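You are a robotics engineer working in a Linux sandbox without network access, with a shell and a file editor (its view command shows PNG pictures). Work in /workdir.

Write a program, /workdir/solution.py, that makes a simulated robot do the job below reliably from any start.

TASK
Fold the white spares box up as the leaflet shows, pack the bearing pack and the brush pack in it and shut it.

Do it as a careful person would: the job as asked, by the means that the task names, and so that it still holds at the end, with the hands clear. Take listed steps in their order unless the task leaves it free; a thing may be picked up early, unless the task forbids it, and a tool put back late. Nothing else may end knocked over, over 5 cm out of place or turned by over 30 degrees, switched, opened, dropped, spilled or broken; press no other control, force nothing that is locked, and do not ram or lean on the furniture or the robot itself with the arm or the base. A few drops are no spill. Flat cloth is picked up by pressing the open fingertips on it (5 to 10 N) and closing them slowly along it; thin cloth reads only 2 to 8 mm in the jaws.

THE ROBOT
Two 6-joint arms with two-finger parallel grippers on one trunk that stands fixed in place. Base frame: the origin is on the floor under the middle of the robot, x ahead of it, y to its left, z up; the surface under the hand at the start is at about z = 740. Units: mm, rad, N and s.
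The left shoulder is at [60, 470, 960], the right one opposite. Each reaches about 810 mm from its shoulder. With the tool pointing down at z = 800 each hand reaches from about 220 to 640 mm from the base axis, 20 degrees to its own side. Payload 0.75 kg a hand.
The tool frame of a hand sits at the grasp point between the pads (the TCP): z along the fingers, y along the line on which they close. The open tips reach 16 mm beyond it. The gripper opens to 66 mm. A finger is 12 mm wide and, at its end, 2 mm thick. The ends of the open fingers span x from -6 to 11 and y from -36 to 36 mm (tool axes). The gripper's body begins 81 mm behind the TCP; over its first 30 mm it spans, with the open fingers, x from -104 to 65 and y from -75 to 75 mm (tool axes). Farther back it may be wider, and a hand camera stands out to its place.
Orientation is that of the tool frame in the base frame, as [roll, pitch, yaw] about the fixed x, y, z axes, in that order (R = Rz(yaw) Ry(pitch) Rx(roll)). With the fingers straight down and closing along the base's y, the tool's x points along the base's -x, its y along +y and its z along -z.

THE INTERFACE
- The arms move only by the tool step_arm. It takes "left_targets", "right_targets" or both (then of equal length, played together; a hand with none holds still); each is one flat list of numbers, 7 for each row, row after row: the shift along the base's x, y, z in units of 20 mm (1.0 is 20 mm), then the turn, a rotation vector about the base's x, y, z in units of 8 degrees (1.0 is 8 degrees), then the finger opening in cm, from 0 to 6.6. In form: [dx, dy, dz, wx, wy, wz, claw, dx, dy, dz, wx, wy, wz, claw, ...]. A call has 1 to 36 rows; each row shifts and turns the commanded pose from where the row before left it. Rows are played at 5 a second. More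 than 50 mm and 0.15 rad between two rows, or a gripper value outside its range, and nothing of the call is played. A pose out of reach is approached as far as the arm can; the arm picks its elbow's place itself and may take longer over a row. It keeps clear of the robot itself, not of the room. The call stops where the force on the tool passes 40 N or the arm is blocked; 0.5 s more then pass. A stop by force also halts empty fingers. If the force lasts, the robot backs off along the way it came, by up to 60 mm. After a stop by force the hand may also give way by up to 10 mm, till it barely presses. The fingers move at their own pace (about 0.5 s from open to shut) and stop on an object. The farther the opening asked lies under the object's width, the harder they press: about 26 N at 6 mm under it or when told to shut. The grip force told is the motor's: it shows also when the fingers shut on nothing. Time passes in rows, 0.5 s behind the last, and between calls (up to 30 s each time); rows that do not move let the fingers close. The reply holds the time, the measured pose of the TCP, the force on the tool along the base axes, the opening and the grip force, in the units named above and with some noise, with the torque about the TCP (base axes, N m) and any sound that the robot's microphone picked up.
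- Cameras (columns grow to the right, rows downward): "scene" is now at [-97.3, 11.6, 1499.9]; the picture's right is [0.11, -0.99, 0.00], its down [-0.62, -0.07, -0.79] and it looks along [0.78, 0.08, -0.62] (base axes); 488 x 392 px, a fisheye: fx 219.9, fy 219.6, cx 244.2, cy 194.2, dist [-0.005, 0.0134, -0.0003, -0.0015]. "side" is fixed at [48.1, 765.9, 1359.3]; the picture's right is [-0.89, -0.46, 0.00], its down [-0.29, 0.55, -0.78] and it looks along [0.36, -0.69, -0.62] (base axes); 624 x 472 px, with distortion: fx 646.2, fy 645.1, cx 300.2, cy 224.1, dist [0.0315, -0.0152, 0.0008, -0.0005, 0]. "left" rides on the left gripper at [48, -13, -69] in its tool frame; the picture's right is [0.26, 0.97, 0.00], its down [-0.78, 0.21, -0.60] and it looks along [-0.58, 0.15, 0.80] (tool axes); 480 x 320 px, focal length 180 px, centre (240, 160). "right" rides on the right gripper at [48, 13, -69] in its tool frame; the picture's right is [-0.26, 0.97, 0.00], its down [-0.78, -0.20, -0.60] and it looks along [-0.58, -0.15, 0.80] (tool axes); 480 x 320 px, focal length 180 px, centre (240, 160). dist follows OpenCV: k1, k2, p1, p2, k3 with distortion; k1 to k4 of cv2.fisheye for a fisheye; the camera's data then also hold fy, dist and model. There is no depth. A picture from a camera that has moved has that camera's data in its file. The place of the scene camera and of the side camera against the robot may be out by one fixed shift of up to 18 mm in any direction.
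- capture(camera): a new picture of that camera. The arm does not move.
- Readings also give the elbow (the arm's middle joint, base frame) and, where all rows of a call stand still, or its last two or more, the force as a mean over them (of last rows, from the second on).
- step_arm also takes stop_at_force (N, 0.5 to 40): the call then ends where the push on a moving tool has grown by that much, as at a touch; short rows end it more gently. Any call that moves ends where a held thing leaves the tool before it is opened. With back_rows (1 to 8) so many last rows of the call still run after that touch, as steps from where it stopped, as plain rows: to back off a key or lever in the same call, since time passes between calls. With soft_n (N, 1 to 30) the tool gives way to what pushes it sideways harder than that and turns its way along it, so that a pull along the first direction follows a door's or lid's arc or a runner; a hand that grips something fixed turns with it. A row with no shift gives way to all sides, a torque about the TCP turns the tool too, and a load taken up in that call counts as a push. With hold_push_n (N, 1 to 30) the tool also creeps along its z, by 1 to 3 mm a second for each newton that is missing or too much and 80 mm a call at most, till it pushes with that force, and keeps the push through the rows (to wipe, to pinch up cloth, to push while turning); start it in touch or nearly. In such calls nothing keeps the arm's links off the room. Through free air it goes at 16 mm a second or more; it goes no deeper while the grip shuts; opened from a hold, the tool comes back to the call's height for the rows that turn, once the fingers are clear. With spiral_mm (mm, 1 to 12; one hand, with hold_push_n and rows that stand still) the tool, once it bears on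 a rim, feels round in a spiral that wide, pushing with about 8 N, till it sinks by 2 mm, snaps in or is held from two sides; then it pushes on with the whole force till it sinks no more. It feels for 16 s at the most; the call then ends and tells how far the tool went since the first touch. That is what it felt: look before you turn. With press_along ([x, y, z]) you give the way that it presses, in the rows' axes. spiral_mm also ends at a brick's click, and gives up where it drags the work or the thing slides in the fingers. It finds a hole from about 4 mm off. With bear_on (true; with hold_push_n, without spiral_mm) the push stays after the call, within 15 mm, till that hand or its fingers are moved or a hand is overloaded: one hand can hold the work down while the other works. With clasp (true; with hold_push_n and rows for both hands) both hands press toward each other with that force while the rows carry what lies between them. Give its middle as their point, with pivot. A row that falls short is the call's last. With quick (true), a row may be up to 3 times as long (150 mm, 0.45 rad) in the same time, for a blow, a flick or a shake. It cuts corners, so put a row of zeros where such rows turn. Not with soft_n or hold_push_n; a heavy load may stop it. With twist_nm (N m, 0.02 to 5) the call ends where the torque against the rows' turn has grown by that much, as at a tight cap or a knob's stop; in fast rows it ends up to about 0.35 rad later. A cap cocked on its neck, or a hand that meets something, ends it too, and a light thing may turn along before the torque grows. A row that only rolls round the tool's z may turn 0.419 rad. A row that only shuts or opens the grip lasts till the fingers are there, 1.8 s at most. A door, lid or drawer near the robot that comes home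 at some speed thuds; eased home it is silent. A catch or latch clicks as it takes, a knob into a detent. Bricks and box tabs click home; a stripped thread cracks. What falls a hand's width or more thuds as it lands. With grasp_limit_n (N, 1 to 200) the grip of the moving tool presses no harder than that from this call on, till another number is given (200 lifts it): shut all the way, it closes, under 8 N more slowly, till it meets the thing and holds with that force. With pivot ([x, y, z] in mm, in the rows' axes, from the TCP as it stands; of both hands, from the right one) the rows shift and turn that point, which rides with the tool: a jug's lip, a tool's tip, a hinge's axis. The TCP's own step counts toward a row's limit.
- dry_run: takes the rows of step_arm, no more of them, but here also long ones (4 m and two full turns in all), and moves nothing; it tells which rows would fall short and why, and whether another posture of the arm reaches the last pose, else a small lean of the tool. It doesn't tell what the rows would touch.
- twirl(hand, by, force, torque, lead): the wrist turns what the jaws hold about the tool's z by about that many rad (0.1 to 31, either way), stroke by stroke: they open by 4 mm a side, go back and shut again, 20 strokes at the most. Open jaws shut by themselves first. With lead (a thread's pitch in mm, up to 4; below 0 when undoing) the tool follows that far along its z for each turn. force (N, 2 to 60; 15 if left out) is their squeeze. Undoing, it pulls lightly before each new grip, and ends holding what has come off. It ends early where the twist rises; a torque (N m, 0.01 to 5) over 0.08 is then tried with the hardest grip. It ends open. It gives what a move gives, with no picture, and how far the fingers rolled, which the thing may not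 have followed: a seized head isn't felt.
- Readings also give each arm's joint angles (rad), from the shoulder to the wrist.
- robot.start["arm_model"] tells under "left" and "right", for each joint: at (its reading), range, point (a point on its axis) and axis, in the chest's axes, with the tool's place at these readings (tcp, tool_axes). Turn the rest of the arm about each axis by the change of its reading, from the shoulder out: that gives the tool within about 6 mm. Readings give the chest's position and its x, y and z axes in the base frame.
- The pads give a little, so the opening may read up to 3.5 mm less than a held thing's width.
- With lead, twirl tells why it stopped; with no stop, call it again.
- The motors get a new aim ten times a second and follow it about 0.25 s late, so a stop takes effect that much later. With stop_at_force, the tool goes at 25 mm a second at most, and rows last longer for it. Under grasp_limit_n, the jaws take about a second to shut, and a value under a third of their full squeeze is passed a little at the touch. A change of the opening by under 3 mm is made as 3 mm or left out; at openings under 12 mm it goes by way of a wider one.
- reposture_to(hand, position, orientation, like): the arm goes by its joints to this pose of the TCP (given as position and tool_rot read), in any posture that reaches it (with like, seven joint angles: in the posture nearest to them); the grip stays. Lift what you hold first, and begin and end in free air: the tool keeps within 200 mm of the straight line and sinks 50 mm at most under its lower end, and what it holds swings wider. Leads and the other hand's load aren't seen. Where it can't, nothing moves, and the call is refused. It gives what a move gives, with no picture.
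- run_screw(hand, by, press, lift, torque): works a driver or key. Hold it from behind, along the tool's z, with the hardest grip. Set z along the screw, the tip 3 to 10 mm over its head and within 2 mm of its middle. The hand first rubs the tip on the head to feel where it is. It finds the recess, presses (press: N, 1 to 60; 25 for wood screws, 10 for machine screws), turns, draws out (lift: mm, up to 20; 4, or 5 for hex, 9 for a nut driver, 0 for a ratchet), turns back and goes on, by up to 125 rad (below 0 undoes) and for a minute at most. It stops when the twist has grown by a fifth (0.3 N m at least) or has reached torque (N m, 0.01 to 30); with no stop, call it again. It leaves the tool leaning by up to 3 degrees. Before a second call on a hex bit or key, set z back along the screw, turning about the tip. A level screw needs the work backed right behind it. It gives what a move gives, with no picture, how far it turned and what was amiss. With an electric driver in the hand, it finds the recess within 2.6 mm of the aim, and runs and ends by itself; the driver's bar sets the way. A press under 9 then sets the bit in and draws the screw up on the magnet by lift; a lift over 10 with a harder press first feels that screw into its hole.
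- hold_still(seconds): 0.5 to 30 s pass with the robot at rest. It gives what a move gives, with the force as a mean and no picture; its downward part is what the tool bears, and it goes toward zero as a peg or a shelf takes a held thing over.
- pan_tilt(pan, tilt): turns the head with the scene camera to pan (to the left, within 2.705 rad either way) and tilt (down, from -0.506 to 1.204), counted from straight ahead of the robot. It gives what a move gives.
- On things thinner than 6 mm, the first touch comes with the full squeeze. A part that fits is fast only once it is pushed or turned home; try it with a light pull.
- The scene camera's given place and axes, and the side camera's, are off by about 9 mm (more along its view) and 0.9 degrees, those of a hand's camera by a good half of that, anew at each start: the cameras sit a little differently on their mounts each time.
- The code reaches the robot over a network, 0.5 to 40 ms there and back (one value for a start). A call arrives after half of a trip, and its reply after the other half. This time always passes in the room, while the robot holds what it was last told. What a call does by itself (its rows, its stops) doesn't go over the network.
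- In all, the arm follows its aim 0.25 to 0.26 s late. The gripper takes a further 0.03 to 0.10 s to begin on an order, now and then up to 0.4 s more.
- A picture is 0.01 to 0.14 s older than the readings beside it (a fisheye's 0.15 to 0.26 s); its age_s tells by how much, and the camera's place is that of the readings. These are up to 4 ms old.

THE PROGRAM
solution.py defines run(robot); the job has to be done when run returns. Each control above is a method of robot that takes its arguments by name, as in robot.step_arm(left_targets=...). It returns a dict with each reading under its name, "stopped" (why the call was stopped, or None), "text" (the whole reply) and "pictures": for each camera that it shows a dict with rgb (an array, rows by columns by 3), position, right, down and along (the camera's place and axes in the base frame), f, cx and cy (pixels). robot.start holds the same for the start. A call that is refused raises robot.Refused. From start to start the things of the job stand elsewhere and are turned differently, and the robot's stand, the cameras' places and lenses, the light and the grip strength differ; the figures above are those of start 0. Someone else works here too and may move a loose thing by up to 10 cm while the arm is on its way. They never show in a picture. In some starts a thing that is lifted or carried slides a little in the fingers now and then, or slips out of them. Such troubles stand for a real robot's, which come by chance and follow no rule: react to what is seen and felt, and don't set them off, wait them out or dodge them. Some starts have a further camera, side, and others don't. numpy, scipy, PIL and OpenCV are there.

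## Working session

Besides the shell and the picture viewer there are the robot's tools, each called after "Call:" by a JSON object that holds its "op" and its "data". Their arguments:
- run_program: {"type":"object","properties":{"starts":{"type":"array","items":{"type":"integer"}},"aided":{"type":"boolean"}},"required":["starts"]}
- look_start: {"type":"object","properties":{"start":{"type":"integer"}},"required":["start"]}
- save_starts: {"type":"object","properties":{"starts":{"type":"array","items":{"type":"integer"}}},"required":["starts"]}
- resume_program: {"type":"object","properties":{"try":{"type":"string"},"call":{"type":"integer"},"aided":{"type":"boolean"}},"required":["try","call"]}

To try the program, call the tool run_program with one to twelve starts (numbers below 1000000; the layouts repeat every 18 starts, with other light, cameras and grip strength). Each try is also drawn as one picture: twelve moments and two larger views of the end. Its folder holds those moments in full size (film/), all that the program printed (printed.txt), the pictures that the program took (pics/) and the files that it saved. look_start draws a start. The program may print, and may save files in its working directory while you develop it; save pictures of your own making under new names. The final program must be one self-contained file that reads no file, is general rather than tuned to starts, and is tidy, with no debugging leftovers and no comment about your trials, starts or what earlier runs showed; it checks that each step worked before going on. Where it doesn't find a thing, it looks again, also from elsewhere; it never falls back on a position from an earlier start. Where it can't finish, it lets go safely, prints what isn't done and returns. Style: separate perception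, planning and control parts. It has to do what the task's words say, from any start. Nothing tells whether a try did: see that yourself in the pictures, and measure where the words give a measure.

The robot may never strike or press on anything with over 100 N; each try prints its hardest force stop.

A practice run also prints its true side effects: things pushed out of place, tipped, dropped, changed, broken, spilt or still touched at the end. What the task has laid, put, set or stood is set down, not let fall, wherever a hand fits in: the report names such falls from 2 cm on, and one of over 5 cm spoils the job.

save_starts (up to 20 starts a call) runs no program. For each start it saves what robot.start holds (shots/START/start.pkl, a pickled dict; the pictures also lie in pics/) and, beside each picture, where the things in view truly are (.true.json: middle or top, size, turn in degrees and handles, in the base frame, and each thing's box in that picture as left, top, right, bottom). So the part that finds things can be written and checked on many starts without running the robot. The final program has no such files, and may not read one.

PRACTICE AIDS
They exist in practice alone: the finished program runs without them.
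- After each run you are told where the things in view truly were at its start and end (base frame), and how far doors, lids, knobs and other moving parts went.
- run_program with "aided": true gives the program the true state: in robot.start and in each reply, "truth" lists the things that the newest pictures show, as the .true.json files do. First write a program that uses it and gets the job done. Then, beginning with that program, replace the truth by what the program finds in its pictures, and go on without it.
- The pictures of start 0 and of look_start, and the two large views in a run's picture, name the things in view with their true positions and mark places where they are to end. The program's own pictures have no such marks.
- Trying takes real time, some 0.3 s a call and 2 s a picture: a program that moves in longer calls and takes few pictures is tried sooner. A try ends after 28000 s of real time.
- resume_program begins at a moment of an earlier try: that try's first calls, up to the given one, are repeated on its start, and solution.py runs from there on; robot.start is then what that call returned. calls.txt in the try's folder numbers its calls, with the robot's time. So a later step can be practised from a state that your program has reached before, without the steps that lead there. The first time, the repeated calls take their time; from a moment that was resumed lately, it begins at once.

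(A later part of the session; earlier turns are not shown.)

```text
truly, parts that move: white spares box left side turns from 90 (shut) to 0 (open) degrees: -0 at the start, -0 to 143.8 on the way, 89.7 at the end; white spares box left back ear turns from 90 (shut) to 0 (open) degrees: 0 at the start, -20.9 to 152.8 on the way, 89.5 at the end; white spares box left front ear turns from 90 (shut) to 0 (open) degrees: -0 at the start, -20.9 to 149.3 on the way, 89.6 at the end; white spares box back wall turns from 90 (shut) to 0 (open) degrees: -0 at the start, -2.1 to 90.5 on the way, 87.8 at the end; white spares box front wall turns from 90 (shut) to 0 (open) degrees: -0 at the start, -1.2 to 90.5 on the way, 89.5 at the end; white spares box inner wall turns from 90 (shut) to 0 (open) degrees: -0 at the start, -0 to 128.2 on the way, 90 at the end; white spares box wall top turns from 90 (shut) to 0 (open) degrees: -0 at the start, -0 to 91.2 on the way, 89.3 at the end; white spares box right side turns from 90 (shut) to 0 (open) degrees: -0 at the start, -0 to 142.8 on the way, 89.7 at the end
The box is folded, packed and shut.

start 217: the program ran to its end; ended at 1369 s after 679 calls; force stops 0; side effects: none; picture: runs/074_start217/film.png
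truly, at the start (base frame, mm): white spares box middle [449.0, 91.0, 741.0], turned 5.0 degrees; bearing pack middle [483.0, -184.0, 748.0], turned 4.0 degrees; white spares box inside top [449.0, 93.0, 743.0], turned 5.0 degrees; brush pack middle [596.0, -152.0, 748.0], turned -7.0 degrees; white spares box left side middle [340.0, 83.0, 741.0], turned to -0.0 degrees (shut 90.0, open 0.0); white spares box left back ear middle [332.0, 190.0, 741.0], turned to 0.0 degrees (shut 90.0, open 0.0); white spares box left front ear middle [349.0, -25.0, 741.0], turned to -0.0 degrees (shut 90.0, open 0.0); white spares box inner wall middle [462.0, -79.0, 741.0], turned to -0.0 degrees (shut 90.0, open 0.0); white spares box back wall middle [440.0, 200.0, 741.0], turned to -0.0 degrees (shut 90.0, open 0.0); white spares box wall top middle [460.0, -48.0, 741.0], turned to -0.0 degrees (shut 90.0, open 0.0); white spares box front wall middle [457.0, -18.0, 741.0], turned to -0.0 degrees (shut 90.0, open 0.0); white spares box left lid wing middle [334.0, 299.0, 741.0], turned to 0.0 degrees (shut 90.0, open 0.0); white spares box lid middle [432.0, 304.0, 741.0], turned to 0.0 degrees (shut 90.0, open 0.0); white spares box right side middle [558.0, 100.0, 741.0], turned to -0.0 degrees (shut 90.0, open 0.0); white spares box right back ear middle [549.0, 207.0, 741.0], turned to 0.0 degrees (shut 90.0, open 0.0); white spares box right front ear middle [566.0, -7.0, 741.0], turned to -0.0 degrees (shut 90.0, open 0.0)
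truly, at the end (base frame, mm): white spares box middle [416.0, -38.0, 741.0], turned 0.0 degrees; bearing pack middle [414.0, -59.0, 751.0], turned 1.0 degrees; white spares box inside top [416.0, -36.0, 743.0], turned 0.0 degrees; brush pack middle [412.0, 0.0, 751.0], turned 0.0 degrees; white spares box wall top middle [416.0, -116.0, 797.0], turned to 89.4 degrees (shut 90.0, open 0.0); white spares box left front ear middle [364.0, -116.0, 769.0], turned to 89.6 degrees (shut 90.0, open 0.0); white spares box front wall middle [416.0, -120.0, 769.0], turned to 89.5 degrees (shut 90.0, open 0.0); white spares box inner wall middle [416.0, -112.0, 769.0], turned to 89.9 degrees (shut 90.0, open 0.0); white spares box lid flap middle [416.0, -108.0, 767.0], turned to 85.8 degrees (shut 90.0, open 0.0); white spares box right front ear middle [468.0, -116.0, 769.0], turned to 89.6 degrees (shut 90.0, open 0.0); white spares box left back ear middle [363.0, 41.0, 769.0], turned to 89.5 degrees (shut 90.0, open 0.0); white spares box left side middle [334.0, -38.0, 769.0], turned to 89.6 degrees (shut 90.0, open 0.0); white spares box back wall middle [416.0, 45.0, 769.0], turned to 88.4 degrees (shut 90.0, open 0.0); white spares box left lid wing middle [339.0, -34.0, 772.0], turned to 91.3 degrees (shut 90.0, open 0.0); white spares box lid middle [416.0, -31.0, 793.0], turned to 94.1 degrees (shut 90.0, open 0.0)
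truly, parts that move: white spares box left side turns from 90 (shut) to 0 (open) degrees: -0 at the start, -0 to 144.2 on the way, 89.6 at the end; white spares box left back ear turns from 90 (shut) to 0 (open) degrees: 0 at the start, -22.8 to 152 on the way, 89.5 at the end; white spares box left front ear turns from 90 (shut) to 0 (open) degrees: -0 at the start, -22.8 to 150 on the way, 89.6 at the end; white spares box inner wall turns from 90 (shut) to 0 (open) degrees: -0 at the start, -0 to 124.6 on the way, 89.9 at the end; white spares box back wall turns from 90 (shut) to 0 (open) degrees: -0 at the start, -1.8 to 90.5 on the way, 88.4 at the end; white spares box wall top turns from 90 (shut) to 0 (open) degrees: -0 at the start, -0.1 to 91.6 on the way, 89.4 at the end; white spares box front wall turns from 90 (shut) to 0 (open) degrees: -0 at the start, -0.2 to 90.5 on the way, 89.5 at the end; white spares box left lid wing turns from 90 (shut) to 0 (open) degrees: 0 at the start, 0 to 153.7 on the way, 91.3 at the end
The box is folded, packed and shut.

start 218: the program ran to its end; ended at 1329 s after 557 calls; force stops 0; side effects: none; picture: runs/074_start218/film.png
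truly, at the start (base frame, mm): white spares box middle [396.0, 147.0, 741.0], turned 33.0 degrees; bearing pack middle [292.0, -163.0, 748.0], turned -12.0 degrees; white spares box inside top [395.0, 148.0, 743.0], turned 33.0 degrees; brush pack middle [473.0, -205.0, 748.0], turned 43.0 degrees; white spares box left side middle [304.0, 88.0, 741.0], turned to -0.0 degrees (shut 90.0, open 0.0); white spares box left back ear middle [246.0, 178.0, 741.0], turned to 0.0 degrees (shut 90.0, open 0.0); white spares box back wall middle [336.0, 239.0, 741.0], turned to -0.0 degrees (shut 90.0, open 0.0); white spares box left front ear middle [363.0, -3.0, 741.0], turned to -0.0 degrees (shut 90.0, open 0.0); white spares box front wall middle [455.0, 55.0, 741.0], turned to -0.0 degrees (shut 90.0, open 0.0); white spares box left lid wing middle [195.0, 275.0, 741.0], turned to 0.0 degrees (shut 90.0, open 0.0); white spares box lid middle [279.0, 326.0, 741.0], turned to -0.0 degrees (shut 90.0, open 0.0); white spares box right side middle [487.0, 207.0, 741.0], turned to -0.0 degrees (shut 90.0, open 0.0); white spares box right back ear middle [428.0, 297.0, 741.0], turned to 0.0 degrees (shut 90.0, open 0.0); white spares box wall top middle [472.0, 30.0, 741.0], turned to -0.0 degrees (shut 90.0, open 0.0); white spares box inner wall middle [489.0, 4.0, 741.0], turned to -0.0 degrees (shut 90.0, open 0.0); white spares box right front ear middle [546.0, 116.0, 741.0], turned to -0.0 degrees (shut 90.0, open 0.0)
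truly, at the end (base frame, mm): white spares box middle [399.0, -20.0, 742.0], turned -2.0 degrees; bearing pack middle [325.0, -371.0, 748.0], turned 0.0 degrees; white spares box inside top [399.0, -18.0, 743.0], turned -2.0 degrees; brush pack middle [464.0, -369.0, 748.0], turned 0.0 degrees; white spares box lid flap middle [410.0, 292.0, 742.0], turned to 0.0 degrees (shut 90.0, open 0.0); white spares box left lid wing middle [309.0, 200.0, 742.0], turned to 0.5 degrees (shut 90.0, open 0.0); white spares box lid middle [407.0, 193.0, 741.0], turned to 0.0 degrees (shut 90.0, open 0.0); white spares box wall top middle [395.0, -134.0, 788.0], turned to 62.4 degrees (shut 90.0, open 0.0); white spares box inner wall middle [396.0, -108.0, 803.0], turned to 39.6 degrees (shut 90.0, open 0.0); white spares box front wall middle [396.0, -119.0, 763.0], turned to 51.9 degrees (shut 90.0, open 0.0); white spares box left front ear middle [343.0, -97.0, 771.0], turned to 88.4 degrees (shut 90.0, open 0.0); white spares box right lid wing middle [505.0, 193.0, 742.0], turned to 0.1 degrees (shut 90.0, open 0.0); white spares box right front ear middle [451.0, -102.0, 771.0], turned to 86.0 degrees (shut 90.0, open 0.0); white spares box left back ear middle [348.0, 61.0, 771.0], turned to 88.4 degrees (shut 90.0, open 0.0); white spares box back wall middle [403.0, 89.0, 741.0], turned to -0.0 degrees (shut 90.0, open 0.0); white spares box right back ear middle [456.0, 56.0, 771.0], turned to 90.0 degrees (shut 90.0, open 0.0)
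truly, parts that move: white spares box left side turns from 90 (shut) to 0 (open) degrees: -0 at the start, -0 to 145.8 on the way, 86.9 at the end; white spares box left back ear turns from 90 (shut) to 0 (open) degrees: 0 at the start, -26.3 to 150 on the way, 88.4 at the end; white spares box back wall turns from 90 (shut) to 0 (open) degrees: -0 at the start, -1.1 to 1.2 on the way, -0 at the end; white spares box left front ear turns from 90 (shut) to 0 (open) degrees: -0 at the start, -26.3 to 150.1 on the way, 88.4 at the end; white spares box front wall turns from 90 (shut) to 0 (open) degrees: -0 at the start, -0.2 to 90.4 on the way, 51.9 at the end; white spares box left lid wing turns from 90 (shut) to 0 (open) degrees: 0 at the start, 0 to 0.5 on the way, 0.5 at the end; white spares box lid turns from 90 (shut) to 0 (open) degrees: -0 at the start, -0.4 to 0.3 on the way, 0 at the end; white spares box right side turns from 90 (shut) to 0 (open) degrees: -0 at the start, -0 to 144.1 on the way, 85.9 at the end
Not done: folding the box, packing the bearing pack, packing the brush pack, shutting the box, drawing the hands back (the front wall doesn't lock: the right hand doesn't hold what it should).

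start 219: the program ran to its end; ended at 1274 s after 621 calls; force stops 0; side effects: none; picture: runs/074_start219/film.png
truly, at the start (base frame, mm): white spares box middle [428.0, 100.0, 741.0], turned -8.0 degrees; bearing pack middle [387.0, -228.0, 748.0], turned 28.0 degrees; white spares box inside top [428.0, 102.0, 743.0], turned -8.0 degrees; brush pack middle [562.0, -166.0, 748.0], turned -1.0 degrees; white spares box inner wall middle [405.0, -69.0, 741.0], turned to -0.0 degrees (shut 90.0, open 0.0); white spares box wall top middle [409.0, -39.0, 741.0], turned to -0.0 degrees (shut 90.0, open 0.0); white spares box left side middle [320.0, 115.0, 741.0], turned to -0.0 degrees (shut 90.0, open 0.0); white spares box front wall middle [413.0, -8.0, 741.0], turned to -0.0 degrees (shut 90.0, open 0.0); white spares box left back ear middle [334.0, 222.0, 741.0], turned to 0.0 degrees (shut 90.0, open 0.0); white spares box left front ear middle [305.0, 9.0, 741.0], turned to -0.0 degrees (shut 90.0, open 0.0); white spares box back wall middle [443.0, 209.0, 741.0], turned to -0.0 degrees (shut 90.0, open 0.0); white spares box right front ear middle [521.0, -21.0, 741.0], turned to -0.0 degrees (shut 90.0, open 0.0); white spares box left lid wing middle [360.0, 328.0, 741.0], turned to 0.0 degrees (shut 90.0, open 0.0); white spares box lid middle [457.0, 312.0, 741.0], turned to 0.0 degrees (shut 90.0, open 0.0); white spares box right side middle [536.0, 85.0, 741.0], turned to -0.0 degrees (shut 90.0, open 0.0); white spares box right back ear middle [550.0, 192.0, 741.0], turned to 0.0 degrees (shut 90.0, open 0.0)
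truly, at the end (base frame, mm): white spares box middle [380.0, -25.0, 741.0], turned -1.0 degrees; bearing pack middle [379.0, -50.0, 751.0], turned 0.0 degrees; white spares box inside top [380.0, -24.0, 743.0], turned -1.0 degrees; brush pack middle [381.0, 10.0, 751.0], turned 0.0 degrees; white spares box wall top middle [378.0, -104.0, 796.0], turned to 90.9 degrees (shut 90.0, open 0.0); white spares box left front ear middle [326.0, -103.0, 769.0], turned to 89.6 degrees (shut 90.0, open 0.0); white spares box front wall middle [378.0, -107.0, 769.0], turned to 89.5 degrees (shut 90.0, open 0.0); white spares box inner wall middle [378.0, -100.0, 769.0], turned to 88.4 degrees (shut 90.0, open 0.0); white spares box lid flap middle [378.0, -96.0, 769.0], turned to 85.7 degrees (shut 90.0, open 0.0); white spares box right front ear middle [430.0, -105.0, 769.0], turned to 89.6 degrees (shut 90.0, open 0.0); white spares box left back ear middle [329.0, 54.0, 769.0], turned to 89.5 degrees (shut 90.0, open 0.0); white spares box back wall middle [381.0, 57.0, 769.0], turned to 87.8 degrees (shut 90.0, open 0.0); white spares box right back ear middle [434.0, 52.0, 769.0], turned to 89.5 degrees (shut 90.0, open 0.0); white spares box left side middle [298.0, -24.0, 769.0], turned to 89.6 degrees (shut 90.0, open 0.0); white spares box lid middle [380.0, -18.0, 794.0], turned to 94.1 degrees (shut 90.0, open 0.0); white spares box left lid wing middle [303.0, -19.0, 773.0], turned to 91.4 degrees (shut 90.0, open 0.0)
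truly, parts that move: white spares box inner wall turns from 90 (shut) to 0 (open) degrees: -0 at the start, -0 to 127.3 on the way, 88.4 at the end; white spares box wall top turns from 90 (shut) to 0 (open) degrees: -0 at the start, -0 to 92.9 on the way, 90.9 at the end; white spares box left side turns from 90 (shut) to 0 (open) degrees: -0 at the start, -0 to 144.8 on the way, 89.6 at the end; white spares box front wall turns from 90 (shut) to 0 (open) degrees: -0 at the start, -0.2 to 90.5 on the way, 89.5 at the end; white spares box left back ear turns from 90 (shut) to 0 (open) degrees: 0 at the start, -23.4 to 152.4 on the way, 89.5 at the end; white spares box left front ear turns from 90 (shut) to 0 (open) degrees: -0 at the start, -23.4 to 149.3 on the way, 89.6 at the end; white spares box back wall turns from 90 (shut) to 0 (open) degrees: -0 at the start, -2 to 90.5 on the way, 87.8 at the end; white spares box right front ear turns from 90 (shut) to 0 (open) degrees: -0 at the start, -14.4 to 149.7 on the way, 89.6 at the end
The box is folded, packed and shut.

start 220: the program ran to its end; ended at 1351 s after 622 calls; force stops 0; side effects: none; picture: runs/074_start220/film.png
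truly, at the start (base frame, mm): white spares box middle [362.0, 61.0, 741.0], turned 32.0 degrees; bearing pack middle [280.0, -173.0, 748.0], turned 13.0 degrees; white spares box inside top [361.0, 62.0, 743.0], turned 32.0 degrees; brush pack middle [492.0, -196.0, 748.0], turned 31.0 degrees; white spares box back wall middle [304.0, 153.0, 741.0], turned to -0.0 degrees (shut 90.0, open 0.0); white spares box left side middle [270.0, 3.0, 741.0], turned to -0.0 degrees (shut 90.0, open 0.0); white spares box right side middle [455.0, 119.0, 741.0], turned to -0.0 degrees (shut 90.0, open 0.0); white spares box left back ear middle [213.0, 94.0, 741.0], turned to 0.0 degrees (shut 90.0, open 0.0); white spares box front wall middle [421.0, -32.0, 741.0], turned to -0.0 degrees (shut 90.0, open 0.0); white spares box right back ear middle [397.0, 210.0, 741.0], turned to 0.0 degrees (shut 90.0, open 0.0); white spares box wall top middle [437.0, -58.0, 741.0], turned to -0.0 degrees (shut 90.0, open 0.0); white spares box left front ear middle [327.0, -88.0, 741.0], turned to -0.0 degrees (shut 90.0, open 0.0); white spares box right front ear middle [512.0, 28.0, 741.0], turned to -0.0 degrees (shut 90.0, open 0.0); white spares box lid middle [248.0, 241.0, 741.0], turned to -0.0 degrees (shut 90.0, open 0.0); white spares box inner wall middle [453.0, -83.0, 741.0], turned to -0.0 degrees (shut 90.0, open 0.0); white spares box left lid wing middle [164.0, 192.0, 741.0], turned to 0.0 degrees (shut 90.0, open 0.0)
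truly, at the end (base frame, mm): white spares box middle [384.0, -10.0, 741.0], turned 0.0 degrees; bearing pack middle [389.0, -31.0, 751.0], turned 0.0 degrees; white spares box inside top [384.0, -8.0, 743.0], turned 0.0 degrees; brush pack middle [383.0, 28.0, 751.0], turned 0.0 degrees; white spares box wall top middle [384.0, -88.0, 796.0], turned to 90.9 degrees (shut 90.0, open 0.0); white spares box left front ear middle [332.0, -88.0, 769.0], turned to 89.6 degrees (shut 90.0, open 0.0); white spares box front wall middle [384.0, -92.0, 769.0], turned to 89.5 degrees (shut 90.0, open 0.0); white spares box inner wall middle [384.0, -85.0, 769.0], turned to 88.3 degrees (shut 90.0, open 0.0); white spares box lid flap middle [384.0, -80.0, 768.0], turned to 85.7 degrees (shut 90.0, open 0.0); white spares box left back ear middle [332.0, 69.0, 769.0], turned to 89.5 degrees (shut 90.0, open 0.0); white spares box back wall middle [384.0, 73.0, 769.0], turned to 87.8 degrees (shut 90.0, open 0.0); white spares box right front ear middle [436.0, -88.0, 769.0], turned to 89.6 degrees (shut 90.0, open 0.0)
truly, parts that move: white spares box back wall turns from 90 (shut) to 0 (open) degrees: -0 at the start, -1.8 to 90.5 on the way, 87.8 at the end; white spares box left side turns from 90 (shut) to 0 (open) degrees: -0 at the start, -0 to 140.8 on the way, 90 at the end; white spares box right side turns from 90 (shut) to 0 (open) degrees: -0 at the start, -0 to 143.7 on the way, 89.7 at the end; white spares box left back ear turns from 90 (shut) to 0 (open) degrees: 0 at the start, -12.5 to 148.9 on the way, 89.5 at the end; white spares box front wall turns from 90 (shut) to 0 (open) degrees: -0 at the start, -0.2 to 90.5 on the way, 89.5 at the end; white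 spares box right back ear turns from 90 (shut) to 0 (open) degrees: 0 at the start, -20.3 to 153.1 on the way, 89.5 at the end; white spares box wall top turns from 90 (shut) to 0 (open) degrees: -0 at the start, -0.1 to 92.9 on the way, 90.9 at the end; white spares box left front ear turns from 90 (shut) to 0 (open) degrees: -0 at the start, -12.5 to 150.1 on the way, 89.6 at the end
The box is folded, packed and shut.

start 221: the program ran to its end; ended at 1459 s after 678 calls; force stops 0; side effects: none; picture: runs/074_start221/film.png
truly, at the start (base frame, mm): white spares box middle [464.0, 157.0, 741.0], turned 9.0 degrees; bearing pack middle [294.0, -107.0, 748.0], turned -16.0 degrees; white spares box inside top [463.0, 158.0, 743.0], turned 9.0 degrees; brush pack middle [549.0, -115.0, 748.0], turned -26.0 degrees; white spares box left front ear middle [374.0, 33.0, 741.0], turned to -0.0 degrees (shut 90.0, open 0.0); white spares box inner wall middle [492.0, -12.0, 741.0], turned to 0.0 degrees (shut 90.0, open 0.0); white spares box wall top middle [487.0, 18.0, 741.0], turned to 0.0 degrees (shut 90.0, open 0.0); white spares box front wall middle [482.0, 49.0, 741.0], turned to -0.0 degrees (shut 90.0, open 0.0); white spares box left back ear middle [339.0, 245.0, 741.0], turned to 0.0 degrees (shut 90.0, open 0.0); white spares box left side middle [356.0, 139.0, 741.0], turned to 0.0 degrees (shut 90.0, open 0.0); white spares box back wall middle [446.0, 265.0, 741.0], turned to -0.0 degrees (shut 90.0, open 0.0); white spares box left lid wing middle [331.0, 354.0, 741.0], turned to 0.0 degrees (shut 90.0, open 0.0); white spares box lid middle [429.0, 367.0, 741.0], turned to 0.0 degrees (shut 90.0, open 0.0);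 white spares box right back ear middle [554.0, 281.0, 741.0], turned to 0.0 degrees (shut 90.0, open 0.0); white spares box right side middle [571.0, 175.0, 741.0], turned to 0.0 degrees (shut 90.0, open 0.0); white spares box right front ear middle [589.0, 69.0, 741.0], turned to -0.0 degrees (shut 90.0, open 0.0)
truly, at the end (base frame, mm): white spares box middle [390.0, -18.0, 741.0], turned -1.0 degrees; bearing pack middle [389.0, -40.0, 751.0], turned 0.0 degrees; white spares box inside top [390.0, -16.0, 743.0], turned -1.0 degrees; brush pack middle [390.0, 19.0, 751.0], turned -1.0 degrees; white spares box wall top middle [388.0, -96.0, 796.0], turned to 90.6 degrees (shut 90.0, open 0.0); white spares box left front ear middle [336.0, -95.0, 769.0], turned to 89.6 degrees (shut 90.0, open 0.0); white spares box front wall middle [388.0, -99.0, 769.0], turned to 89.5 degrees (shut 90.0, open 0.0); white spares box inner wall middle [388.0, -92.0, 769.0], turned to 88.6 degrees (shut 90.0, open 0.0); white spares box lid flap middle [388.0, -88.0, 769.0], turned to 85.9 degrees (shut 90.0, open 0.0); white spares box right front ear middle [440.0, -97.0, 769.0], turned to 89.6 degrees (shut 90.0, open 0.0); white spares box left back ear middle [339.0, 62.0, 769.0], turned to 89.6 degrees (shut 90.0, open 0.0); white spares box back wall middle [392.0, 65.0, 769.0], turned to 87.8 degrees (shut 90.0, open 0.0); white spares box right back ear middle [444.0, 60.0, 769.0], turned to 89.6 degrees (shut 90.0, open 0.0)
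truly, parts that move: white spares box left front ear turns from 90 (shut) to 0 (open) degrees: -0 at the start, -20.9 to 149.3 on the way, 89.6 at the end; white spares box inner wall turns from 90 (shut) to 0 (open) degrees: 0 at the start, 0 to 124.6 on the way, 88.6 at the end; white spares box wall top turns from 90 (shut) to 0 (open) degrees: 0 at the start, -0.1 to 92.6 on the way, 90.6 at the end; white spares box front wall turns from 90 (shut) to 0 (open) degrees: -0 at the start, -0.2 to 90.5 on the way, 89.5 at the end; white spares box left back ear turns from 90 (shut) to 0 (open) degrees: 0 at the start, -20.8 to 151 on the way, 89.6 at the end; white spares box left side turns from 90 (shut) to 0 (open) degrees: 0 at the start, 0 to 143.9 on the way, 89.6 at the end; white spares box back wall turns from 90 (shut) to 0 (open) degrees: -0 at the start, -2.1 to 90.5 on the way, 87.8 at the end; white spares box left lid wing turns from 90 (shut) to 0 (open) degrees: 0 at the start, -0.6 to 156.4 on the way, 92.8 at the end
The box is folded, packed and shut.

start 222: the program ran to its end; ended at 1337 s after 623 calls; force stops 0; side effects: none; picture: runs/074_start222/film.png
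truly, at the start (base frame, mm): white spares box middle [321.0, 182.0, 741.0], turned 12.0 degrees; bearing pack middle [273.0, -161.0, 748.0], turned 5.0 degrees; white spares box inside top [321.0, 183.0, 743.0], turned 12.0 degrees; brush pack middle [328.0, -88.0, 748.0], turned 12.0 degrees; white spares box right side middle [428.0, 205.0, 741.0], turned to -0.0 degrees (shut 90.0, open 0.0); white spares box right front ear middle [450.0, 99.0, 741.0], turned to -0.0 degrees (shut 90.0, open 0.0); white spares box front wall middle [344.0, 75.0, 741.0], turned to -0.0 degrees (shut 90.0, open 0.0); white spares box wall top middle [351.0, 45.0, 741.0], turned to -0.0 degrees (shut 90.0, open 0.0); white spares box right back ear middle [405.0, 310.0, 741.0], turned to 0.0 degrees (shut 90.0, open 0.0); white spares box back wall middle [298.0, 288.0, 741.0], turned to -0.0 degrees (shut 90.0, open 0.0); white spares box inner wall middle [357.0, 15.0, 741.0], turned to -0.0 degrees (shut 90.0, open 0.0); white spares box left side middle [214.0, 158.0, 741.0], turned to -0.0 degrees (shut 90.0, open 0.0); white spares box left front ear middle [237.0, 53.0, 741.0], turned to -0.0 degrees (shut 90.0, open 0.0); white spares box left back ear middle [192.0, 264.0, 741.0], turned to 0.0 degrees (shut 90.0, open 0.0); white spares box lid middle [276.0, 390.0, 741.0], turned to -0.0 degrees (shut 90.0, open 0.0); white spares box right lid wing middle [371.0, 414.0, 741.0], turned to 0.0 degrees (shut 90.0, open 0.0)
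truly, at the end (base frame, mm): white spares box middle [382.0, -25.0, 741.0], turned -1.0 degrees; bearing pack middle [384.0, -44.0, 751.0], turned -1.0 degrees; white spares box inside top [382.0, -23.0, 743.0], turned -1.0 degrees; brush pack middle [382.0, 13.0, 751.0], turned -1.0 degrees; white spares box wall top middle [380.0, -103.0, 797.0], turned to 83.0 degrees (shut 90.0, open 0.0); white spares box left front ear middle [328.0, -102.0, 769.0], turned to 89.6 degrees (shut 90.0, open 0.0); white spares box front wall middle [380.0, -107.0, 769.0], turned to 89.5 degrees (shut 90.0, open 0.0); white spares box inner wall middle [380.0, -99.0, 770.0], turned to 96.2 degrees (shut 90.0, open 0.0); white spares box lid flap middle [380.0, -95.0, 767.0], turned to 85.2 degrees (shut 90.0, open 0.0); white spares box right front ear middle [433.0, -104.0, 769.0], turned to 89.6 degrees (shut 90.0, open 0.0); white spares box left back ear middle [331.0, 55.0, 769.0], turned to 89.7 degrees (shut 90.0, open 0.0); white spares box back wall middle [383.0, 58.0, 769.0], turned to 87.9 degrees (shut 90.0, open 0.0); white spares box right back ear middle [435.0, 53.0, 769.0], turned to 89.7 degrees (shut 90.0, open 0.0); white spares box left side middle [300.0, -23.0, 769.0], turned to 89.7 degrees (shut 90.0, open 0.0); white spares box lid middle [382.0, -18.0, 793.0], turned to 94.6 degrees (shut 90.0, open 0.0); leaflet middle [687.0, 264.0, 873.0], turned -73.0 degrees
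truly, parts that move: white spares box right side turns from 90 (shut) to 0 (open) degrees: -0 at the start, -0 to 142.8 on the way, 89.7 at the end; white spares box right front ear turns from 90 (shut) to 0 (open) degrees: -0 at the start, -17.8 to 149.4 on the way, 89.6 at the end; white spares box front wall turns from 90 (shut) to 0 (open) degrees: -0 at the start, -0.1 to 90.5 on the way, 89.5 at the end; white spares box wall top turns from 90 (shut) to 0 (open) degrees: -0 at the start, -0.1 to 83.7 on the way, 83 at the end; white spares box right back ear turns from 90 (shut) to 0 (open) degrees: 0 at the start, -17.8 to 155.2 on the way, 89.7 at the end; white spares box back wall turns from 90 (shut) to 0 (open) degrees: -0 at the start, -2.2 to 90.5 on the way, 87.9 at the end; white spares box inner wall turns from 90 (shut) to 0 (open) degrees: -0 at the start, -0 to 127.7 on the way, 96.2 at the end; white spares box left side turns from 90 (shut) to 0 (open) degrees: -0 at the start, -0 to 143 on the way, 89.7 at the end
The box is folded, packed and shut.

start 223: the program ran to its end; ended at 1403 s after 638 calls; force stops 0; side effects: none; picture: runs/074_start223/film.png
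truly, at the start (base frame, mm): white spares box middle [476.0, 82.0, 741.0], turned 12.0 degrees; bearing pack middle [326.0, -228.0, 748.0], turned 3.0 degrees; white spares box inside top [475.0, 83.0, 743.0], turned 12.0 degrees; brush pack middle [459.0, -205.0, 748.0], turned 6.0 degrees; white spares box left side middle [369.0, 59.0, 741.0], turned to -0.0 degrees (shut 90.0, open 0.0); white spares box left back ear middle [346.0, 164.0, 741.0], turned to 0.0 degrees (shut 90.0, open 0.0); white spares box back wall middle [453.0, 189.0, 741.0], turned to -0.0 degrees (shut 90.0, open 0.0); white spares box left front ear middle [392.0, -46.0, 741.0], turned to -0.0 degrees (shut 90.0, open 0.0); white spares box left lid wing middle [334.0, 273.0, 741.0], turned to 0.0 degrees (shut 90.0, open 0.0); white spares box front wall middle [499.0, -25.0, 741.0], turned to -0.0 degrees (shut 90.0, open 0.0); white spares box inner wall middle [512.0, -85.0, 741.0], turned to -0.0 degrees (shut 90.0, open 0.0); white spares box lid middle [430.0, 290.0, 741.0], turned to 0.0 degrees (shut 90.0, open 0.0); white spares box wall top middle [506.0, -55.0, 741.0], turned to -0.0 degrees (shut 90.0, open 0.0); white spares box right side middle [582.0, 105.0, 741.0], turned to -0.0 degrees (shut 90.0, open 0.0); white spares box right back ear middle [559.0, 210.0, 741.0], turned to 0.0 degrees (shut 90.0, open 0.0); white spares box right front ear middle [605.0, 0.0, 741.0], turned to -0.0 degrees (shut 90.0, open 0.0)
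truly, at the end (base frame, mm): white spares box middle [382.0, -32.0, 741.0], turned 1.0 degrees; bearing pack middle [385.0, -52.0, 751.0], turned 2.0 degrees; white spares box inside top [382.0, -30.0, 743.0], turned 1.0 degrees; brush pack middle [381.0, 6.0, 751.0], turned 1.0 degrees; white spares box wall top middle [383.0, -110.0, 797.0], turned to 88.0 degrees (shut 90.0, open 0.0); white spares box left front ear middle [331.0, -111.0, 769.0], turned to 89.6 degrees (shut 90.0, open 0.0); white spares box front wall middle [383.0, -113.0, 769.0], turned to 89.5 degrees (shut 90.0, open 0.0); white spares box inner wall middle [383.0, -106.0, 770.0], turned to 91.2 degrees (shut 90.0, open 0.0); white spares box lid flap middle [383.0, -102.0, 768.0], turned to 85.8 degrees (shut 90.0, open 0.0); white spares box right front ear middle [436.0, -109.0, 769.0], turned to 89.6 degrees (shut 90.0, open 0.0); white spares box left back ear middle [329.0, 46.0, 769.0], turned to 89.5 degrees (shut 90.0, open 0.0); white spares box back wall middle [381.0, 51.0, 769.0], turned to 87.8 degrees (shut 90.0, open 0.0); white spares box left side middle [301.0, -33.0, 769.0], turned to 89.7 degrees (shut 90.0, open 0.0); white spares box right back ear middle [433.0, 47.0, 769.0], turned to 89.7 degrees (shut 90.0, open 0.0); white spares box left lid wing middle [306.0, -28.0, 773.0], turned to 92.2 degrees (shut 90.0, open 0.0); white spares box lid middle [382.0, -24.0, 794.0], turned to 94.1 degrees (shut 90.0, open 0.0)
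truly, parts that move: white spares box left side turns from 90 (shut) to 0 (open) degrees: -0 at the start, -0 to 145.8 on the way, 89.7 at the end; white spares box left back ear turns from 90 (shut) to 0 (open) degrees: 0 at the start, -26.1 to 151.5 on the way, 89.5 at the end; white spares box back wall turns from 90 (shut) to 0 (open) degrees: -0 at the start, -2.1 to 90.5 on the way, 87.8 at the end; white spares box left front ear turns from 90 (shut) to 0 (open) degrees: -0 at the start, -26.2 to 150.1 on the way, 89.6 at the end; white spares box left lid wing turns from 90 (shut) to 0 (open) degrees: 0 at the start, 0 to 158.2 on the way, 92.2 at the end; white spares box front wall turns from 90 (shut) to 0 (open) degrees: -0 at the start, -0.1 to 90.5 on the way, 89.5 at the end; white spares box inner wall turns from 90 (shut) to 0 (open) degrees: -0 at the start, -0 to 128.6 on the way, 91.2 at the end; white spares box lid turns from 90 (shut) to 0 (open) degrees: 0 at the start, -1.2 to 94.1 on the way, 94.1 at the end
The box is folded, packed and shut.

start 224: the program ran to its end; ended at 1373 s after 618 calls; force stops 0; side effects: none; picture: runs/074_start224/film.png
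truly, at the start (base frame, mm): white spares box middle [402.0, 132.0, 741.0], turned -1.0 degrees; bearing pack middle [306.0, -244.0, 748.0], turned -44.0 degrees; white spares box inside top [402.0, 133.0, 743.0], turned -1.0 degrees; brush pack middle [502.0, -156.0, 748.0], turned 35.0 degrees; white spares box left front ear middle [290.0, 27.0, 741.0], turned to -0.0 degrees (shut 90.0, open 0.0); white spares box left side middle [293.0, 134.0, 741.0], turned to -0.0 degrees (shut 90.0, open 0.0); white spares box front wall middle [399.0, 23.0, 741.0], turned to -0.0 degrees (shut 90.0, open 0.0); white spares box wall top middle [399.0, -8.0, 741.0], turned to -0.0 degrees (shut 90.0, open 0.0); white spares box inner wall middle [398.0, -39.0, 741.0], turned to -0.0 degrees (shut 90.0, open 0.0); white spares box left back ear middle [296.0, 242.0, 741.0], turned to 0.0 degrees (shut 90.0, open 0.0); white spares box back wall middle [405.0, 241.0, 741.0], turned to -0.0 degrees (shut 90.0, open 0.0); white spares box right front ear middle [508.0, 22.0, 741.0], turned to -0.0 degrees (shut 90.0, open 0.0); white spares box right side middle [511.0, 129.0, 741.0], turned to -0.0 degrees (shut 90.0, open 0.0); white spares box left lid wing middle [309.0, 351.0, 741.0], turned to 0.0 degrees (shut 90.0, open 0.0); white spares box right back ear middle [514.0, 237.0, 741.0], turned to 0.0 degrees (shut 90.0, open 0.0); white spares box lid middle [407.0, 345.0, 741.0], turned to 0.0 degrees (shut 90.0, open 0.0)
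truly, at the end (base frame, mm): white spares box middle [378.0, -18.0, 741.0], turned -1.0 degrees; bearing pack middle [380.0, -42.0, 751.0], turned -1.0 degrees; white spares box inside top [378.0, -16.0, 743.0], turned -1.0 degrees; brush pack middle [374.0, 19.0, 751.0], turned 0.0 degrees; white spares box wall top middle [376.0, -96.0, 796.0], turned to 92.4 degrees (shut 90.0, open 0.0); white spares box left front ear middle [324.0, -95.0, 769.0], turned to 89.6 degrees (shut 90.0, open 0.0); white spares box front wall middle [376.0, -100.0, 769.0], turned to 89.5 degrees (shut 90.0, open 0.0); white spares box inner wall middle [376.0, -93.0, 769.0], turned to 86.9 degrees (shut 90.0, open 0.0); white spares box lid flap middle [376.0, -88.0, 769.0], turned to 85.8 degrees (shut 90.0, open 0.0); white spares box left back ear middle [327.0, 62.0, 769.0], turned to 89.5 degrees (shut 90.0, open 0.0); white spares box right front ear middle [428.0, -98.0, 769.0], turned to 89.6 degrees (shut 90.0, open 0.0); white spares box back wall middle [380.0, 65.0, 769.0], turned to 87.8 degrees (shut 90.0, open 0.0); white spares box right back ear middle [432.0, 59.0, 769.0], turned to 89.5 degrees (shut 90.0, open 0.0)
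truly, parts that move: white spares box left front ear turns from 90 (shut) to 0 (open) degrees: -0 at the start, -20.9 to 149.4 on the way, 89.6 at the end; white spares box left side turns from 90 (shut) to 0 (open) degrees: -0 at the start, -0 to 143.8 on the way, 90.2 at the end; white spares box front wall turns from 90 (shut) to 0 (open) degrees: -0 at the start, -0.2 to 90.5 on the way, 89.5 at the end; white spares box wall top turns from 90 (shut) to 0 (open) degrees: -0 at the start, -0 to 94.7 on the way, 92.4 at the end; white spares box inner wall turns from 90 (shut) to 0 (open) degrees: -0 at the start, -0 to 133.6 on the way, 86.9 at the end; white spares box left back ear turns from 90 (shut) to 0 (open) degrees: 0 at the start, -20.9 to 147.8 on the way, 89.5 at the end; white spares box back wall turns from 90 (shut) to 0 (open) degrees: -0 at the start, -2 to 90.5 on the way, 87.8 at the end; white spares box right front ear turns from 90 (shut) to 0 (open) degrees: -0 at the start, -27.2 to 149.9 on the way, 89.6 at the end
The box is folded, packed and shut.

start 225: the program ran to its end; ended at 1400 s after 644 calls; force stops 0; side effects: none; picture: runs/074_start225/film.png
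truly, at the start (base frame, mm): white spares box middle [375.0, 45.0, 741.0], turned -5.0 degrees; bearing pack middle [303.0, -211.0, 748.0], turned 33.0 degrees; white spares box inside top [375.0, 47.0, 743.0], turned -5.0 degrees; brush pack middle [505.0, -218.0, 748.0], turned 4.0 degrees; white spares box left side middle [267.0, 56.0, 741.0], turned to -0.0 degrees (shut 90.0, open 0.0); white spares box front wall middle [365.0, -63.0, 741.0], turned to -0.0 degrees (shut 90.0, open 0.0); white spares box back wall middle [386.0, 154.0, 741.0], turned to -0.0 degrees (shut 90.0, open 0.0); white spares box left front ear middle [256.0, -51.0, 741.0], turned to -0.0 degrees (shut 90.0, open 0.0); white spares box right side middle [484.0, 35.0, 741.0], turned to -0.0 degrees (shut 90.0, open 0.0); white spares box wall top middle [362.0, -94.0, 741.0], turned to -0.0 degrees (shut 90.0, open 0.0); white spares box left back ear middle [277.0, 163.0, 741.0], turned to 0.0 degrees (shut 90.0, open 0.0); white spares box inner wall middle [359.0, -124.0, 741.0], turned to -0.0 degrees (shut 90.0, open 0.0); white spares box right front ear middle [473.0, -72.0, 741.0], turned to -0.0 degrees (shut 90.0, open 0.0); white spares box right back ear middle [494.0, 142.0, 741.0], turned to 0.0 degrees (shut 90.0, open 0.0); white spares box lid middle [396.0, 258.0, 741.0], turned to 0.0 degrees (shut 90.0, open 0.0); white spares box left lid wing middle [298.0, 270.0, 741.0], turned to 0.0 degrees (shut 90.0, open 0.0)
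truly, at the end (base frame, mm): white spares box middle [387.0, -32.0, 741.0], turned 0.0 degrees; bearing pack middle [388.0, -56.0, 751.0], turned 1.0 degrees; white spares box inside top [387.0, -31.0, 743.0], turned 0.0 degrees; white spares box wall top middle [387.0, -111.0, 797.0], turned to 89.6 degrees (shut 90.0, open 0.0); white spares box left front ear middle [334.0, -111.0, 769.0], turned to 89.6 degrees (shut 90.0, open 0.0); white spares box front wall middle [387.0, -114.0, 769.0], turned to 89.5 degrees (shut 90.0, open 0.0); white spares box inner wall middle [387.0, -107.0, 769.0], turned to 89.6 degrees (shut 90.0, open 0.0); white spares box lid flap middle [387.0, -102.0, 768.0], turned to 85.5 degrees (shut 90.0, open 0.0); white spares box right front ear middle [439.0, -111.0, 769.0], turned to 89.6 degrees (shut 90.0, open 0.0); white spares box left back ear middle [335.0, 46.0, 769.0], turned to 89.5 degrees (shut 90.0, open 0.0); white spares box back wall middle [387.0, 50.0, 769.0], turned to 87.9 degrees (shut 90.0, open 0.0); white spares box left side middle [305.0, -32.0, 769.0], turned to 89.7 degrees (shut 90.0, open 0.0); white spares box lid middle [387.0, -25.0, 794.0], turned to 94.3 degrees (shut 90.0, open 0.0); white spares box left lid wing middle [313.0, -28.0, 772.0], turned to 97.5 degrees (shut 90.0, open 0.0); white spares box right back ear middle [439.0, 46.0, 769.0], turned to 89.5 degrees (shut 90.0, open 0.0)
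truly, parts that move: white spares box left side turns from 90 (shut) to 0 (open) degrees: -0 at the start, -0 to 145.4 on the way, 89.7 at the end; white spares box front wall turns from 90 (shut) to 0 (open) degrees: -0 at the start, -0.2 to 90.5 on the way, 89.5 at the end; white spares box back wall turns from 90 (shut) to 0 (open) degrees: -0 at the start, -1.7 to 90.5 on the way, 87.9 at the end; white spares box left front ear turns from 90 (shut) to 0 (open) degrees: -0 at the start, -25.3 to 150.2 on the way, 89.6 at the end; white spares box right side turns from 90 (shut) to 0 (open) degrees: -0 at the start, -0 to 141.8 on the way, 89.7 at the end; white spares box wall top turns from 90 (shut) to 0 (open) degrees: -0 at the start, -0.1 to 91.7 on the way, 89.6 at the end; white spares box left back ear turns from 90 (shut) to 0 (open) degrees: 0 at the start, -25.2 to 151.5 on the way, 89.5 at the end; white spares box inner wall turns from 90 (shut) to 0 (open) degrees: -0 at the start, -0 to 127.1 on the way, 89.6 at the end
The box is folded, packed and shut.
```

```bash
cd /workdir && awk '{printf "%s:%s:%s ", $1, int($2), substr($4,1,1)}' runs/074_start218/calls.txt | cut -d' ' -f270-560 | fold -w 220; ls runs/074_start218/film; ls runs/074_start218/pics | grep png | tail -42 | tr '\n' ' '; cat dev/wrap.py
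```

```text
270:495:s 271:496:s 272:497:s 273:502:s 274:502:c 275:503:s 276:505:s 277:512:s 278:515:s 279:524:h 280:526:s 281:528:s 282:529:s 283:533:s 284:534:s 285:537:s 286:540:s 287:540:c 288:544:s 289:544:c 290:544:c 291:549:s 
292:549:c 293:550:s 294:551:s 295:553:s 296:555:s 297:556:s 298:560:s 299:560:c 300:562:s 301:562:c 302:563:s 303:564:s 304:564:s 305:565:s 306:569:s 307:569:c 308:570:s 309:571:s 310:576:s 311:585:h 312:587:s 313:589:s 
314:590:s 315:593:s 316:595:s 317:598:s 318:603:s 319:603:c 320:609:s 321:609:c 322:609:c 323:613:s 324:613:c 325:614:s 326:615:s 327:616:s 328:617:s 329:619:s 330:622:s 331:625:s 332:625:c 333:629:s 334:633:s 335:633:c 
336:634:s 337:635:s 338:637:s 339:637:s 340:640:s 341:640:c 342:641:s 343:642:s 344:643:s 345:647:s 346:653:h 347:655:s 348:657:s 349:660:s 350:661:s 351:667:s 352:668:s 353:670:s 354:673:s 355:674:s 356:675:s 357:677:s 
358:682:s 359:688:s 360:693:s 361:695:s 362:696:s 363:698:s 364:699:s 365:702:s 366:703:s 367:705:s 368:708:s 369:711:s 370:711:c 371:725:s 372:733:s 373:735:s 374:735:c 375:766:s 376:769:s 377:772:s 378:772:c 379:780:s 
380:788:s 381:791:s 382:791:c 383:806:s 384:806:c 385:807:s 386:808:s 387:810:s 388:810:s 389:814:s 390:815:s 391:820:s 392:822:s 393:823:s 394:826:s 395:827:s 396:829:s 397:831:s 398:834:s 399:835:s 400:836:s 401:837:s 
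402:840:s 403:842:s 404:843:s 405:846:s 406:849:s 407:849:c 408:862:s 409:869:s 410:872:s 411:872:c 412:901:s 413:903:s 414:906:s 415:906:c 416:919:s 417:927:s 418:929:s 419:929:c 420:945:s 421:945:c 422:946:s 423:947:s 
424:948:s 425:949:s 426:952:s 427:953:s 428:958:s 429:959:s 430:960:s 431:963:s 432:964:s 433:965:s 434:967:s 435:973:s 436:978:s 437:984:s 438:987:s 439:988:s 440:989:s 441:991:s 442:994:s 443:995:s 444:996:s 445:1000:s
 446:1002:s 447:1002:c 448:1008:s 449:1008:c 450:1016:s 451:1019:s 452:1019:c 453:1033:s 454:1033:c 455:1034:s 456:1035:s 457:1036:s 458:1037:s 459:1041:s 460:1041:s 461:1045:s 462:1046:s 463:1047:s 464:1050:s 465:1051:s
 466:1052:s 467:1054:s 468:1060:s 469:1066:s 470:1072:s 471:1074:s 472:1075:s 473:1076:s 474:1078:s 475:1081:s 476:1082:s 477:1083:s 478:1087:s 479:1089:s 480:1089:c 481:1095:s 482:1095:c 483:1102:s 484:1111:s 485:1113:s
 486:1113:c 487:1129:s 488:1129:c 489:1130:s 490:1131:s 491:1132:s 492:1133:s 493:1136:s 494:1137:s 495:1141:s 496:1142:s 497:1143:s 498:1146:s 499:1147:s 500:1148:s 501:1151:s 502:1157:s 503:1163:s 504:1169:s 505:1171:s
 506:1172:s 507:1173:s 508:1175:s 509:1178:s 510:1180:s 511:1181:s 512:1184:s 513:1187:s 514:1187:c 515:1193:s 516:1193:c 517:1201:s 518:1209:s 519:1211:s 520:1211:c 521:1227:s 522:1227:c 523:1228:s 524:1229:s 525:1230:s
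 526:1231:s 527:1234:s 528:1235:s 529:1239:s 530:1240:s 531:1241:s 532:1244:s 533:1245:s 534:1246:s 535:1248:s 536:1254:s 537:1260:s 538:1265:s 539:1267:s 540:1268:s 541:1270:s 542:1271:s 543:1274:s 544:1276:s 545:1277:s
 546:1280:s 547:1282:s 548:1282:c 549:1289:s 550:1289:c 551:1296:s 552:1304:s 553:1307:s 554:1307:c 555:1318:s 556:1326:s 557:1328:s 
00_0s.png
01_55s.png
02_88s.png
03_147s.png
04_263s.png
05_380s.png
06_533s.png
07_610s.png
08_862s.png
09_1019s.png
10_1194s.png
11_1329s.png
305_left.png 309_right.png 315_left.png 330_left.png 332_scene.png 333_scene.png 335_right.png 342_right.png 344_right.png 350_left.png 363_left.png 366_scene.png 367_scene.png 369_left.png 377_right.png 380_left.png 386_right.png 417_right.png 422_left.png 427_right.png 431_left.png 433_left.png 457_right.png 462_left.png 466_right.png 471_left.png 473_left.png 500_right.png 502_right.png 506_left.png 508_left.png 535_right.png 537_right.png 541_left.png 543_left.png 570_right.png 573_right.png 577_left.png 579_left.png 606_right.png 608_right.png 612_left.png 

# ================= DEV WRAPPER =================
import pickle, time, traceback, glob, os
np.set_printoptions(suppress=True,precision=1,linewidth=220)
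SHORT={'left side':'L','right side':'R','left front ear':'LF','right front ear':'RF','left back ear':'LB','right back ear':'RB','front wall':'F','wall top':'T','inner wall':'I','back wall':'B','lid':'D','left lid wing':'LW','right lid wing':'RW','lid flap':'K'}
class Stop(Exception): pass
class Proxy:
    def __init__(s,robot):
        s._r=robot; s.start=robot.start; s.Refused=robot.Refused; s.n=0; s.pics=[]; s.th={}; s.tag=''; s.f=open('log.txt','w'); s.last=robot.start; s.upd(robot.start); s.job=None; s.t0=time.time(); s.rec=[]
    def upd(s,r):
        for t in r.get('truth') or []: s.th[t['name'].replace('white spares box ','')]=dict(t,n=s.n)
    def log(s,*a): print(f"#{s.n} t{s.last.get('clock',0):.0f} r{time.time()-s.t0:.0f}",*a,file=s.f,flush=True)
    def angles(s): return ' '.join(f"{SHORT.get(n,n)}={t['now']:.0f}" for n,t in s.th.items() if 'now' in t and abs(t['now'])>0.5)
    def truebox(s):
        th=s.th; P={'left side':(-81.5,0),'right side':(81.5,0),'front wall':(0,-81.5),'back wall':(0,81.5),'white spares box':(0,0)}
        ks=[k for k in P if k in th]
        if not ks: return None
        n=max(th[k]['n'] for k in ks); ks=[k for k in ks if th[k]['n']==n]
        if len(ks)<2:
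            b=th['white spares box']; return flat_pose(b['centre'][0],b['centre'][1],np.radians(b['yaw']),740)
        A=np.array([P[k] for k in ks]); B=np.array([th[k].get('pivot',th[k]['centre'])[:2] for k in ks])
        a=A-A.mean(0); b=B-B.mean(0); yaw=np.arctan2((a[:,0]*b[:,1]-a[:,1]*b[:,0]).sum(),(a*b).sum())
        return flat_pose(*(B.mean(0)-turn(Z*yaw)[:2,:2]@A.mean(0)),yaw,740)
    def __getattr__(s,name):
        if name.startswith('__'): raise AttributeError(name)
        def call(**k):
            r=getattr(s._r,name)(**k); s.n+=1; s.upd(r)
            if name=='capture':
                j=s.job; c=k['camera']
                s.pics.append(dict(tag=s.tag,cam=c,n=s.n,pic=r['pictures'][c],truth=copy.deepcopy(s.th),box=copy.deepcopy(j.box),scene_pose=j.scene_pose,
                    arms={h:copy.deepcopy(j.hands[h]) for h in SIDES}))
            elif name!='dry_run':
                s.last=r; s.rec.append((s.n,name,k,{a:b for a,b in r.items() if a not in('pictures','truth')}))
                extra=[l for l in r['text'].split('\n') if not l.startswith(('clock','left_','right_','chest','head','left joints','right joints','stops so far'))]
                if extra: s.log('   !!',*extra)
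            return r
        return call
def pstr(P): return '-' if P is None else f"({P[0,3]:.1f},{P[1,3]:.1f},{P[2,3]:.1f},{np.degrees(yaw_of(P)):.1f})"
def plain(o):
    if isinstance(o,(Box,Arm,Table)): return {'__c':type(o).__name__,**{k:plain(v) for k,v in vars(o).items()}}
    if isinstance(o,dict): return {k:plain(v) for k,v in o.items()}
    if isinstance(o,list): return [plain(v) for v in o]
    return o
def unplain(o):
    if isinstance(o,dict):
        d={k:unplain(v) for k,v in o.items()}
        if '__c' in d:
            c=globals()[d.pop('__c')]; x=c.__new__(c); vars(x).update(d); return x
        return d
    if isinstance(o,list): return [unplain(v) for v in o]
    return o
class DevJob(Job):
    depth=0
    def __init__(s,robot):
        r=Proxy(robot); super().__init__(r); r.job=s; s.log=r.log
        move=s.hands.move
        def logged(free=True,options=None,**paths):
            ok=move(free,options,**paths)
            Ti=inverse(s.box.pose) if s.box else np.eye(4); o=''
            for h in paths:
                a=s.hands[h]; tip=apply(Ti,tip_of(a.pose))
                o+=f" {h[0]} tip{tip} lag{tip-apply(Ti,tip_of(a.target))} F{(Ti[:3,:3]@a.force).round()} w{a.width:.1f}"
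            s.log('    ','free' if free else 'TOUCH',o,'|',r.angles() if not free else '', '' if ok else 'STOPPED')
            return ok
        s.hands.move=logged
    def stages(s): return super().stages()[SKIP:]
    def report(s,tag):
        r=s.robot; tb=r.truebox(); d=''
        if tb is not None and s.box is not None: d=str((step_between(tb,s.box.pose)*[1,1,1,57,57,57])[[0,1,2,5]])
        s.log('  >>',tag,pstr(s.box.pose) if s.box else '','err',d,' '.join(f"{SHORT[n]}={a:.0f}/{r.th.get(n,{}).get('now',np.nan):.0f}" for n,a in (s.box.angles.items() if s.box else ()) if n in SHORT and (abs(a)>0.5 or abs(r.th.get(n,{}).get('now',0))>2)))
    def save(s,name):
        s.hands.wait(0.5)
        d={k:v for k,v in vars(s).items() if k not in('robot','hands','planner','log')}
        pickle.dump(plain(dict(job=d,arms=s.hands.arms,table=s.planner.table,n=s.robot.n,th=s.robot.th)),open(f"ck_{s.robot.n}.pkl",'wb')); s.log('CHECKPOINT',name,'call',s.robot.n)
    def load(s,run,n):
        d=unplain(pickle.load(open(f'/workdir/runs/{run}/ck_{n}.pkl','rb')))
        vars(s).update(d['job']); s.hands.arms=d['arms']; s.planner.table=d['table']; s.robot.n=d['n']; s.robot.th=d['th']
    def finish(s):
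        pickle.dump(plain(s.robot.pics),open('pics.pkl','wb')); pickle.dump(s.robot.rec,open('rec.pkl','wb'))
def traced(name,report=False,save=False):
    f=getattr(Job,name,None)
    if f is None: return
    def g(s,*a,**k):
        tag=name+' '+' '.join(str(x) for x in a if isinstance(x,(str,int,float)))
        s.robot.tag=tag
        if save:
            if STOP and tag.startswith(STOP): s.save(tag); raise Stop()
            s.save(tag)
        elif not report: s.log('--',tag)
        t=time.process_time()
        try: out=f(s,*a,**k)
        except Failure as e: s.log('  FAIL in',tag,':',e); raise
        if report: s.report(tag+(' cpu%.1f'%(time.process_time()-t))+(' -> '+pstr(out) if isinstance(out,np.ndarray) and out.shape==(4,4) else ''))
        return out
    setattr(DevJob,name,g)
for _n in TRACE_REPORT: traced(_n,report=True)
for _n in TRACE_SAVE: traced(_n,save=True)
for _n in TRACE_PLAIN: traced(_n)
_Fit=Fit.__init__
def _fit(s,*a,**k):
    _Fit(s,*a,**k)
    if JOB: JOB[0].log('      fit',s.agreeing,s.opposing)
JOB=[]
Fit.__init__=_fit
_run=run
def run(robot):
    job=DevJob(robot); JOB[:]=[job]
    if RESUME:
        clock=lambda r,n:next(x[3]['clock'] for x in pickle.load(open(f'/workdir/runs/{r}/rec.pkl','rb')) if x[0]==n)
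        job.load(*min(RESUME,key=lambda c:abs(clock(*c)-robot.start['clock'])))
    try:
        if 'experiment' in globals(): experiment(job)
        else: job.do_all()
    except Stop: job.log('STOP')
    except Exception: job.log(traceback.format_exc()[-1500:]); print('EXC')
    job.report('end')
    job.finish()
```

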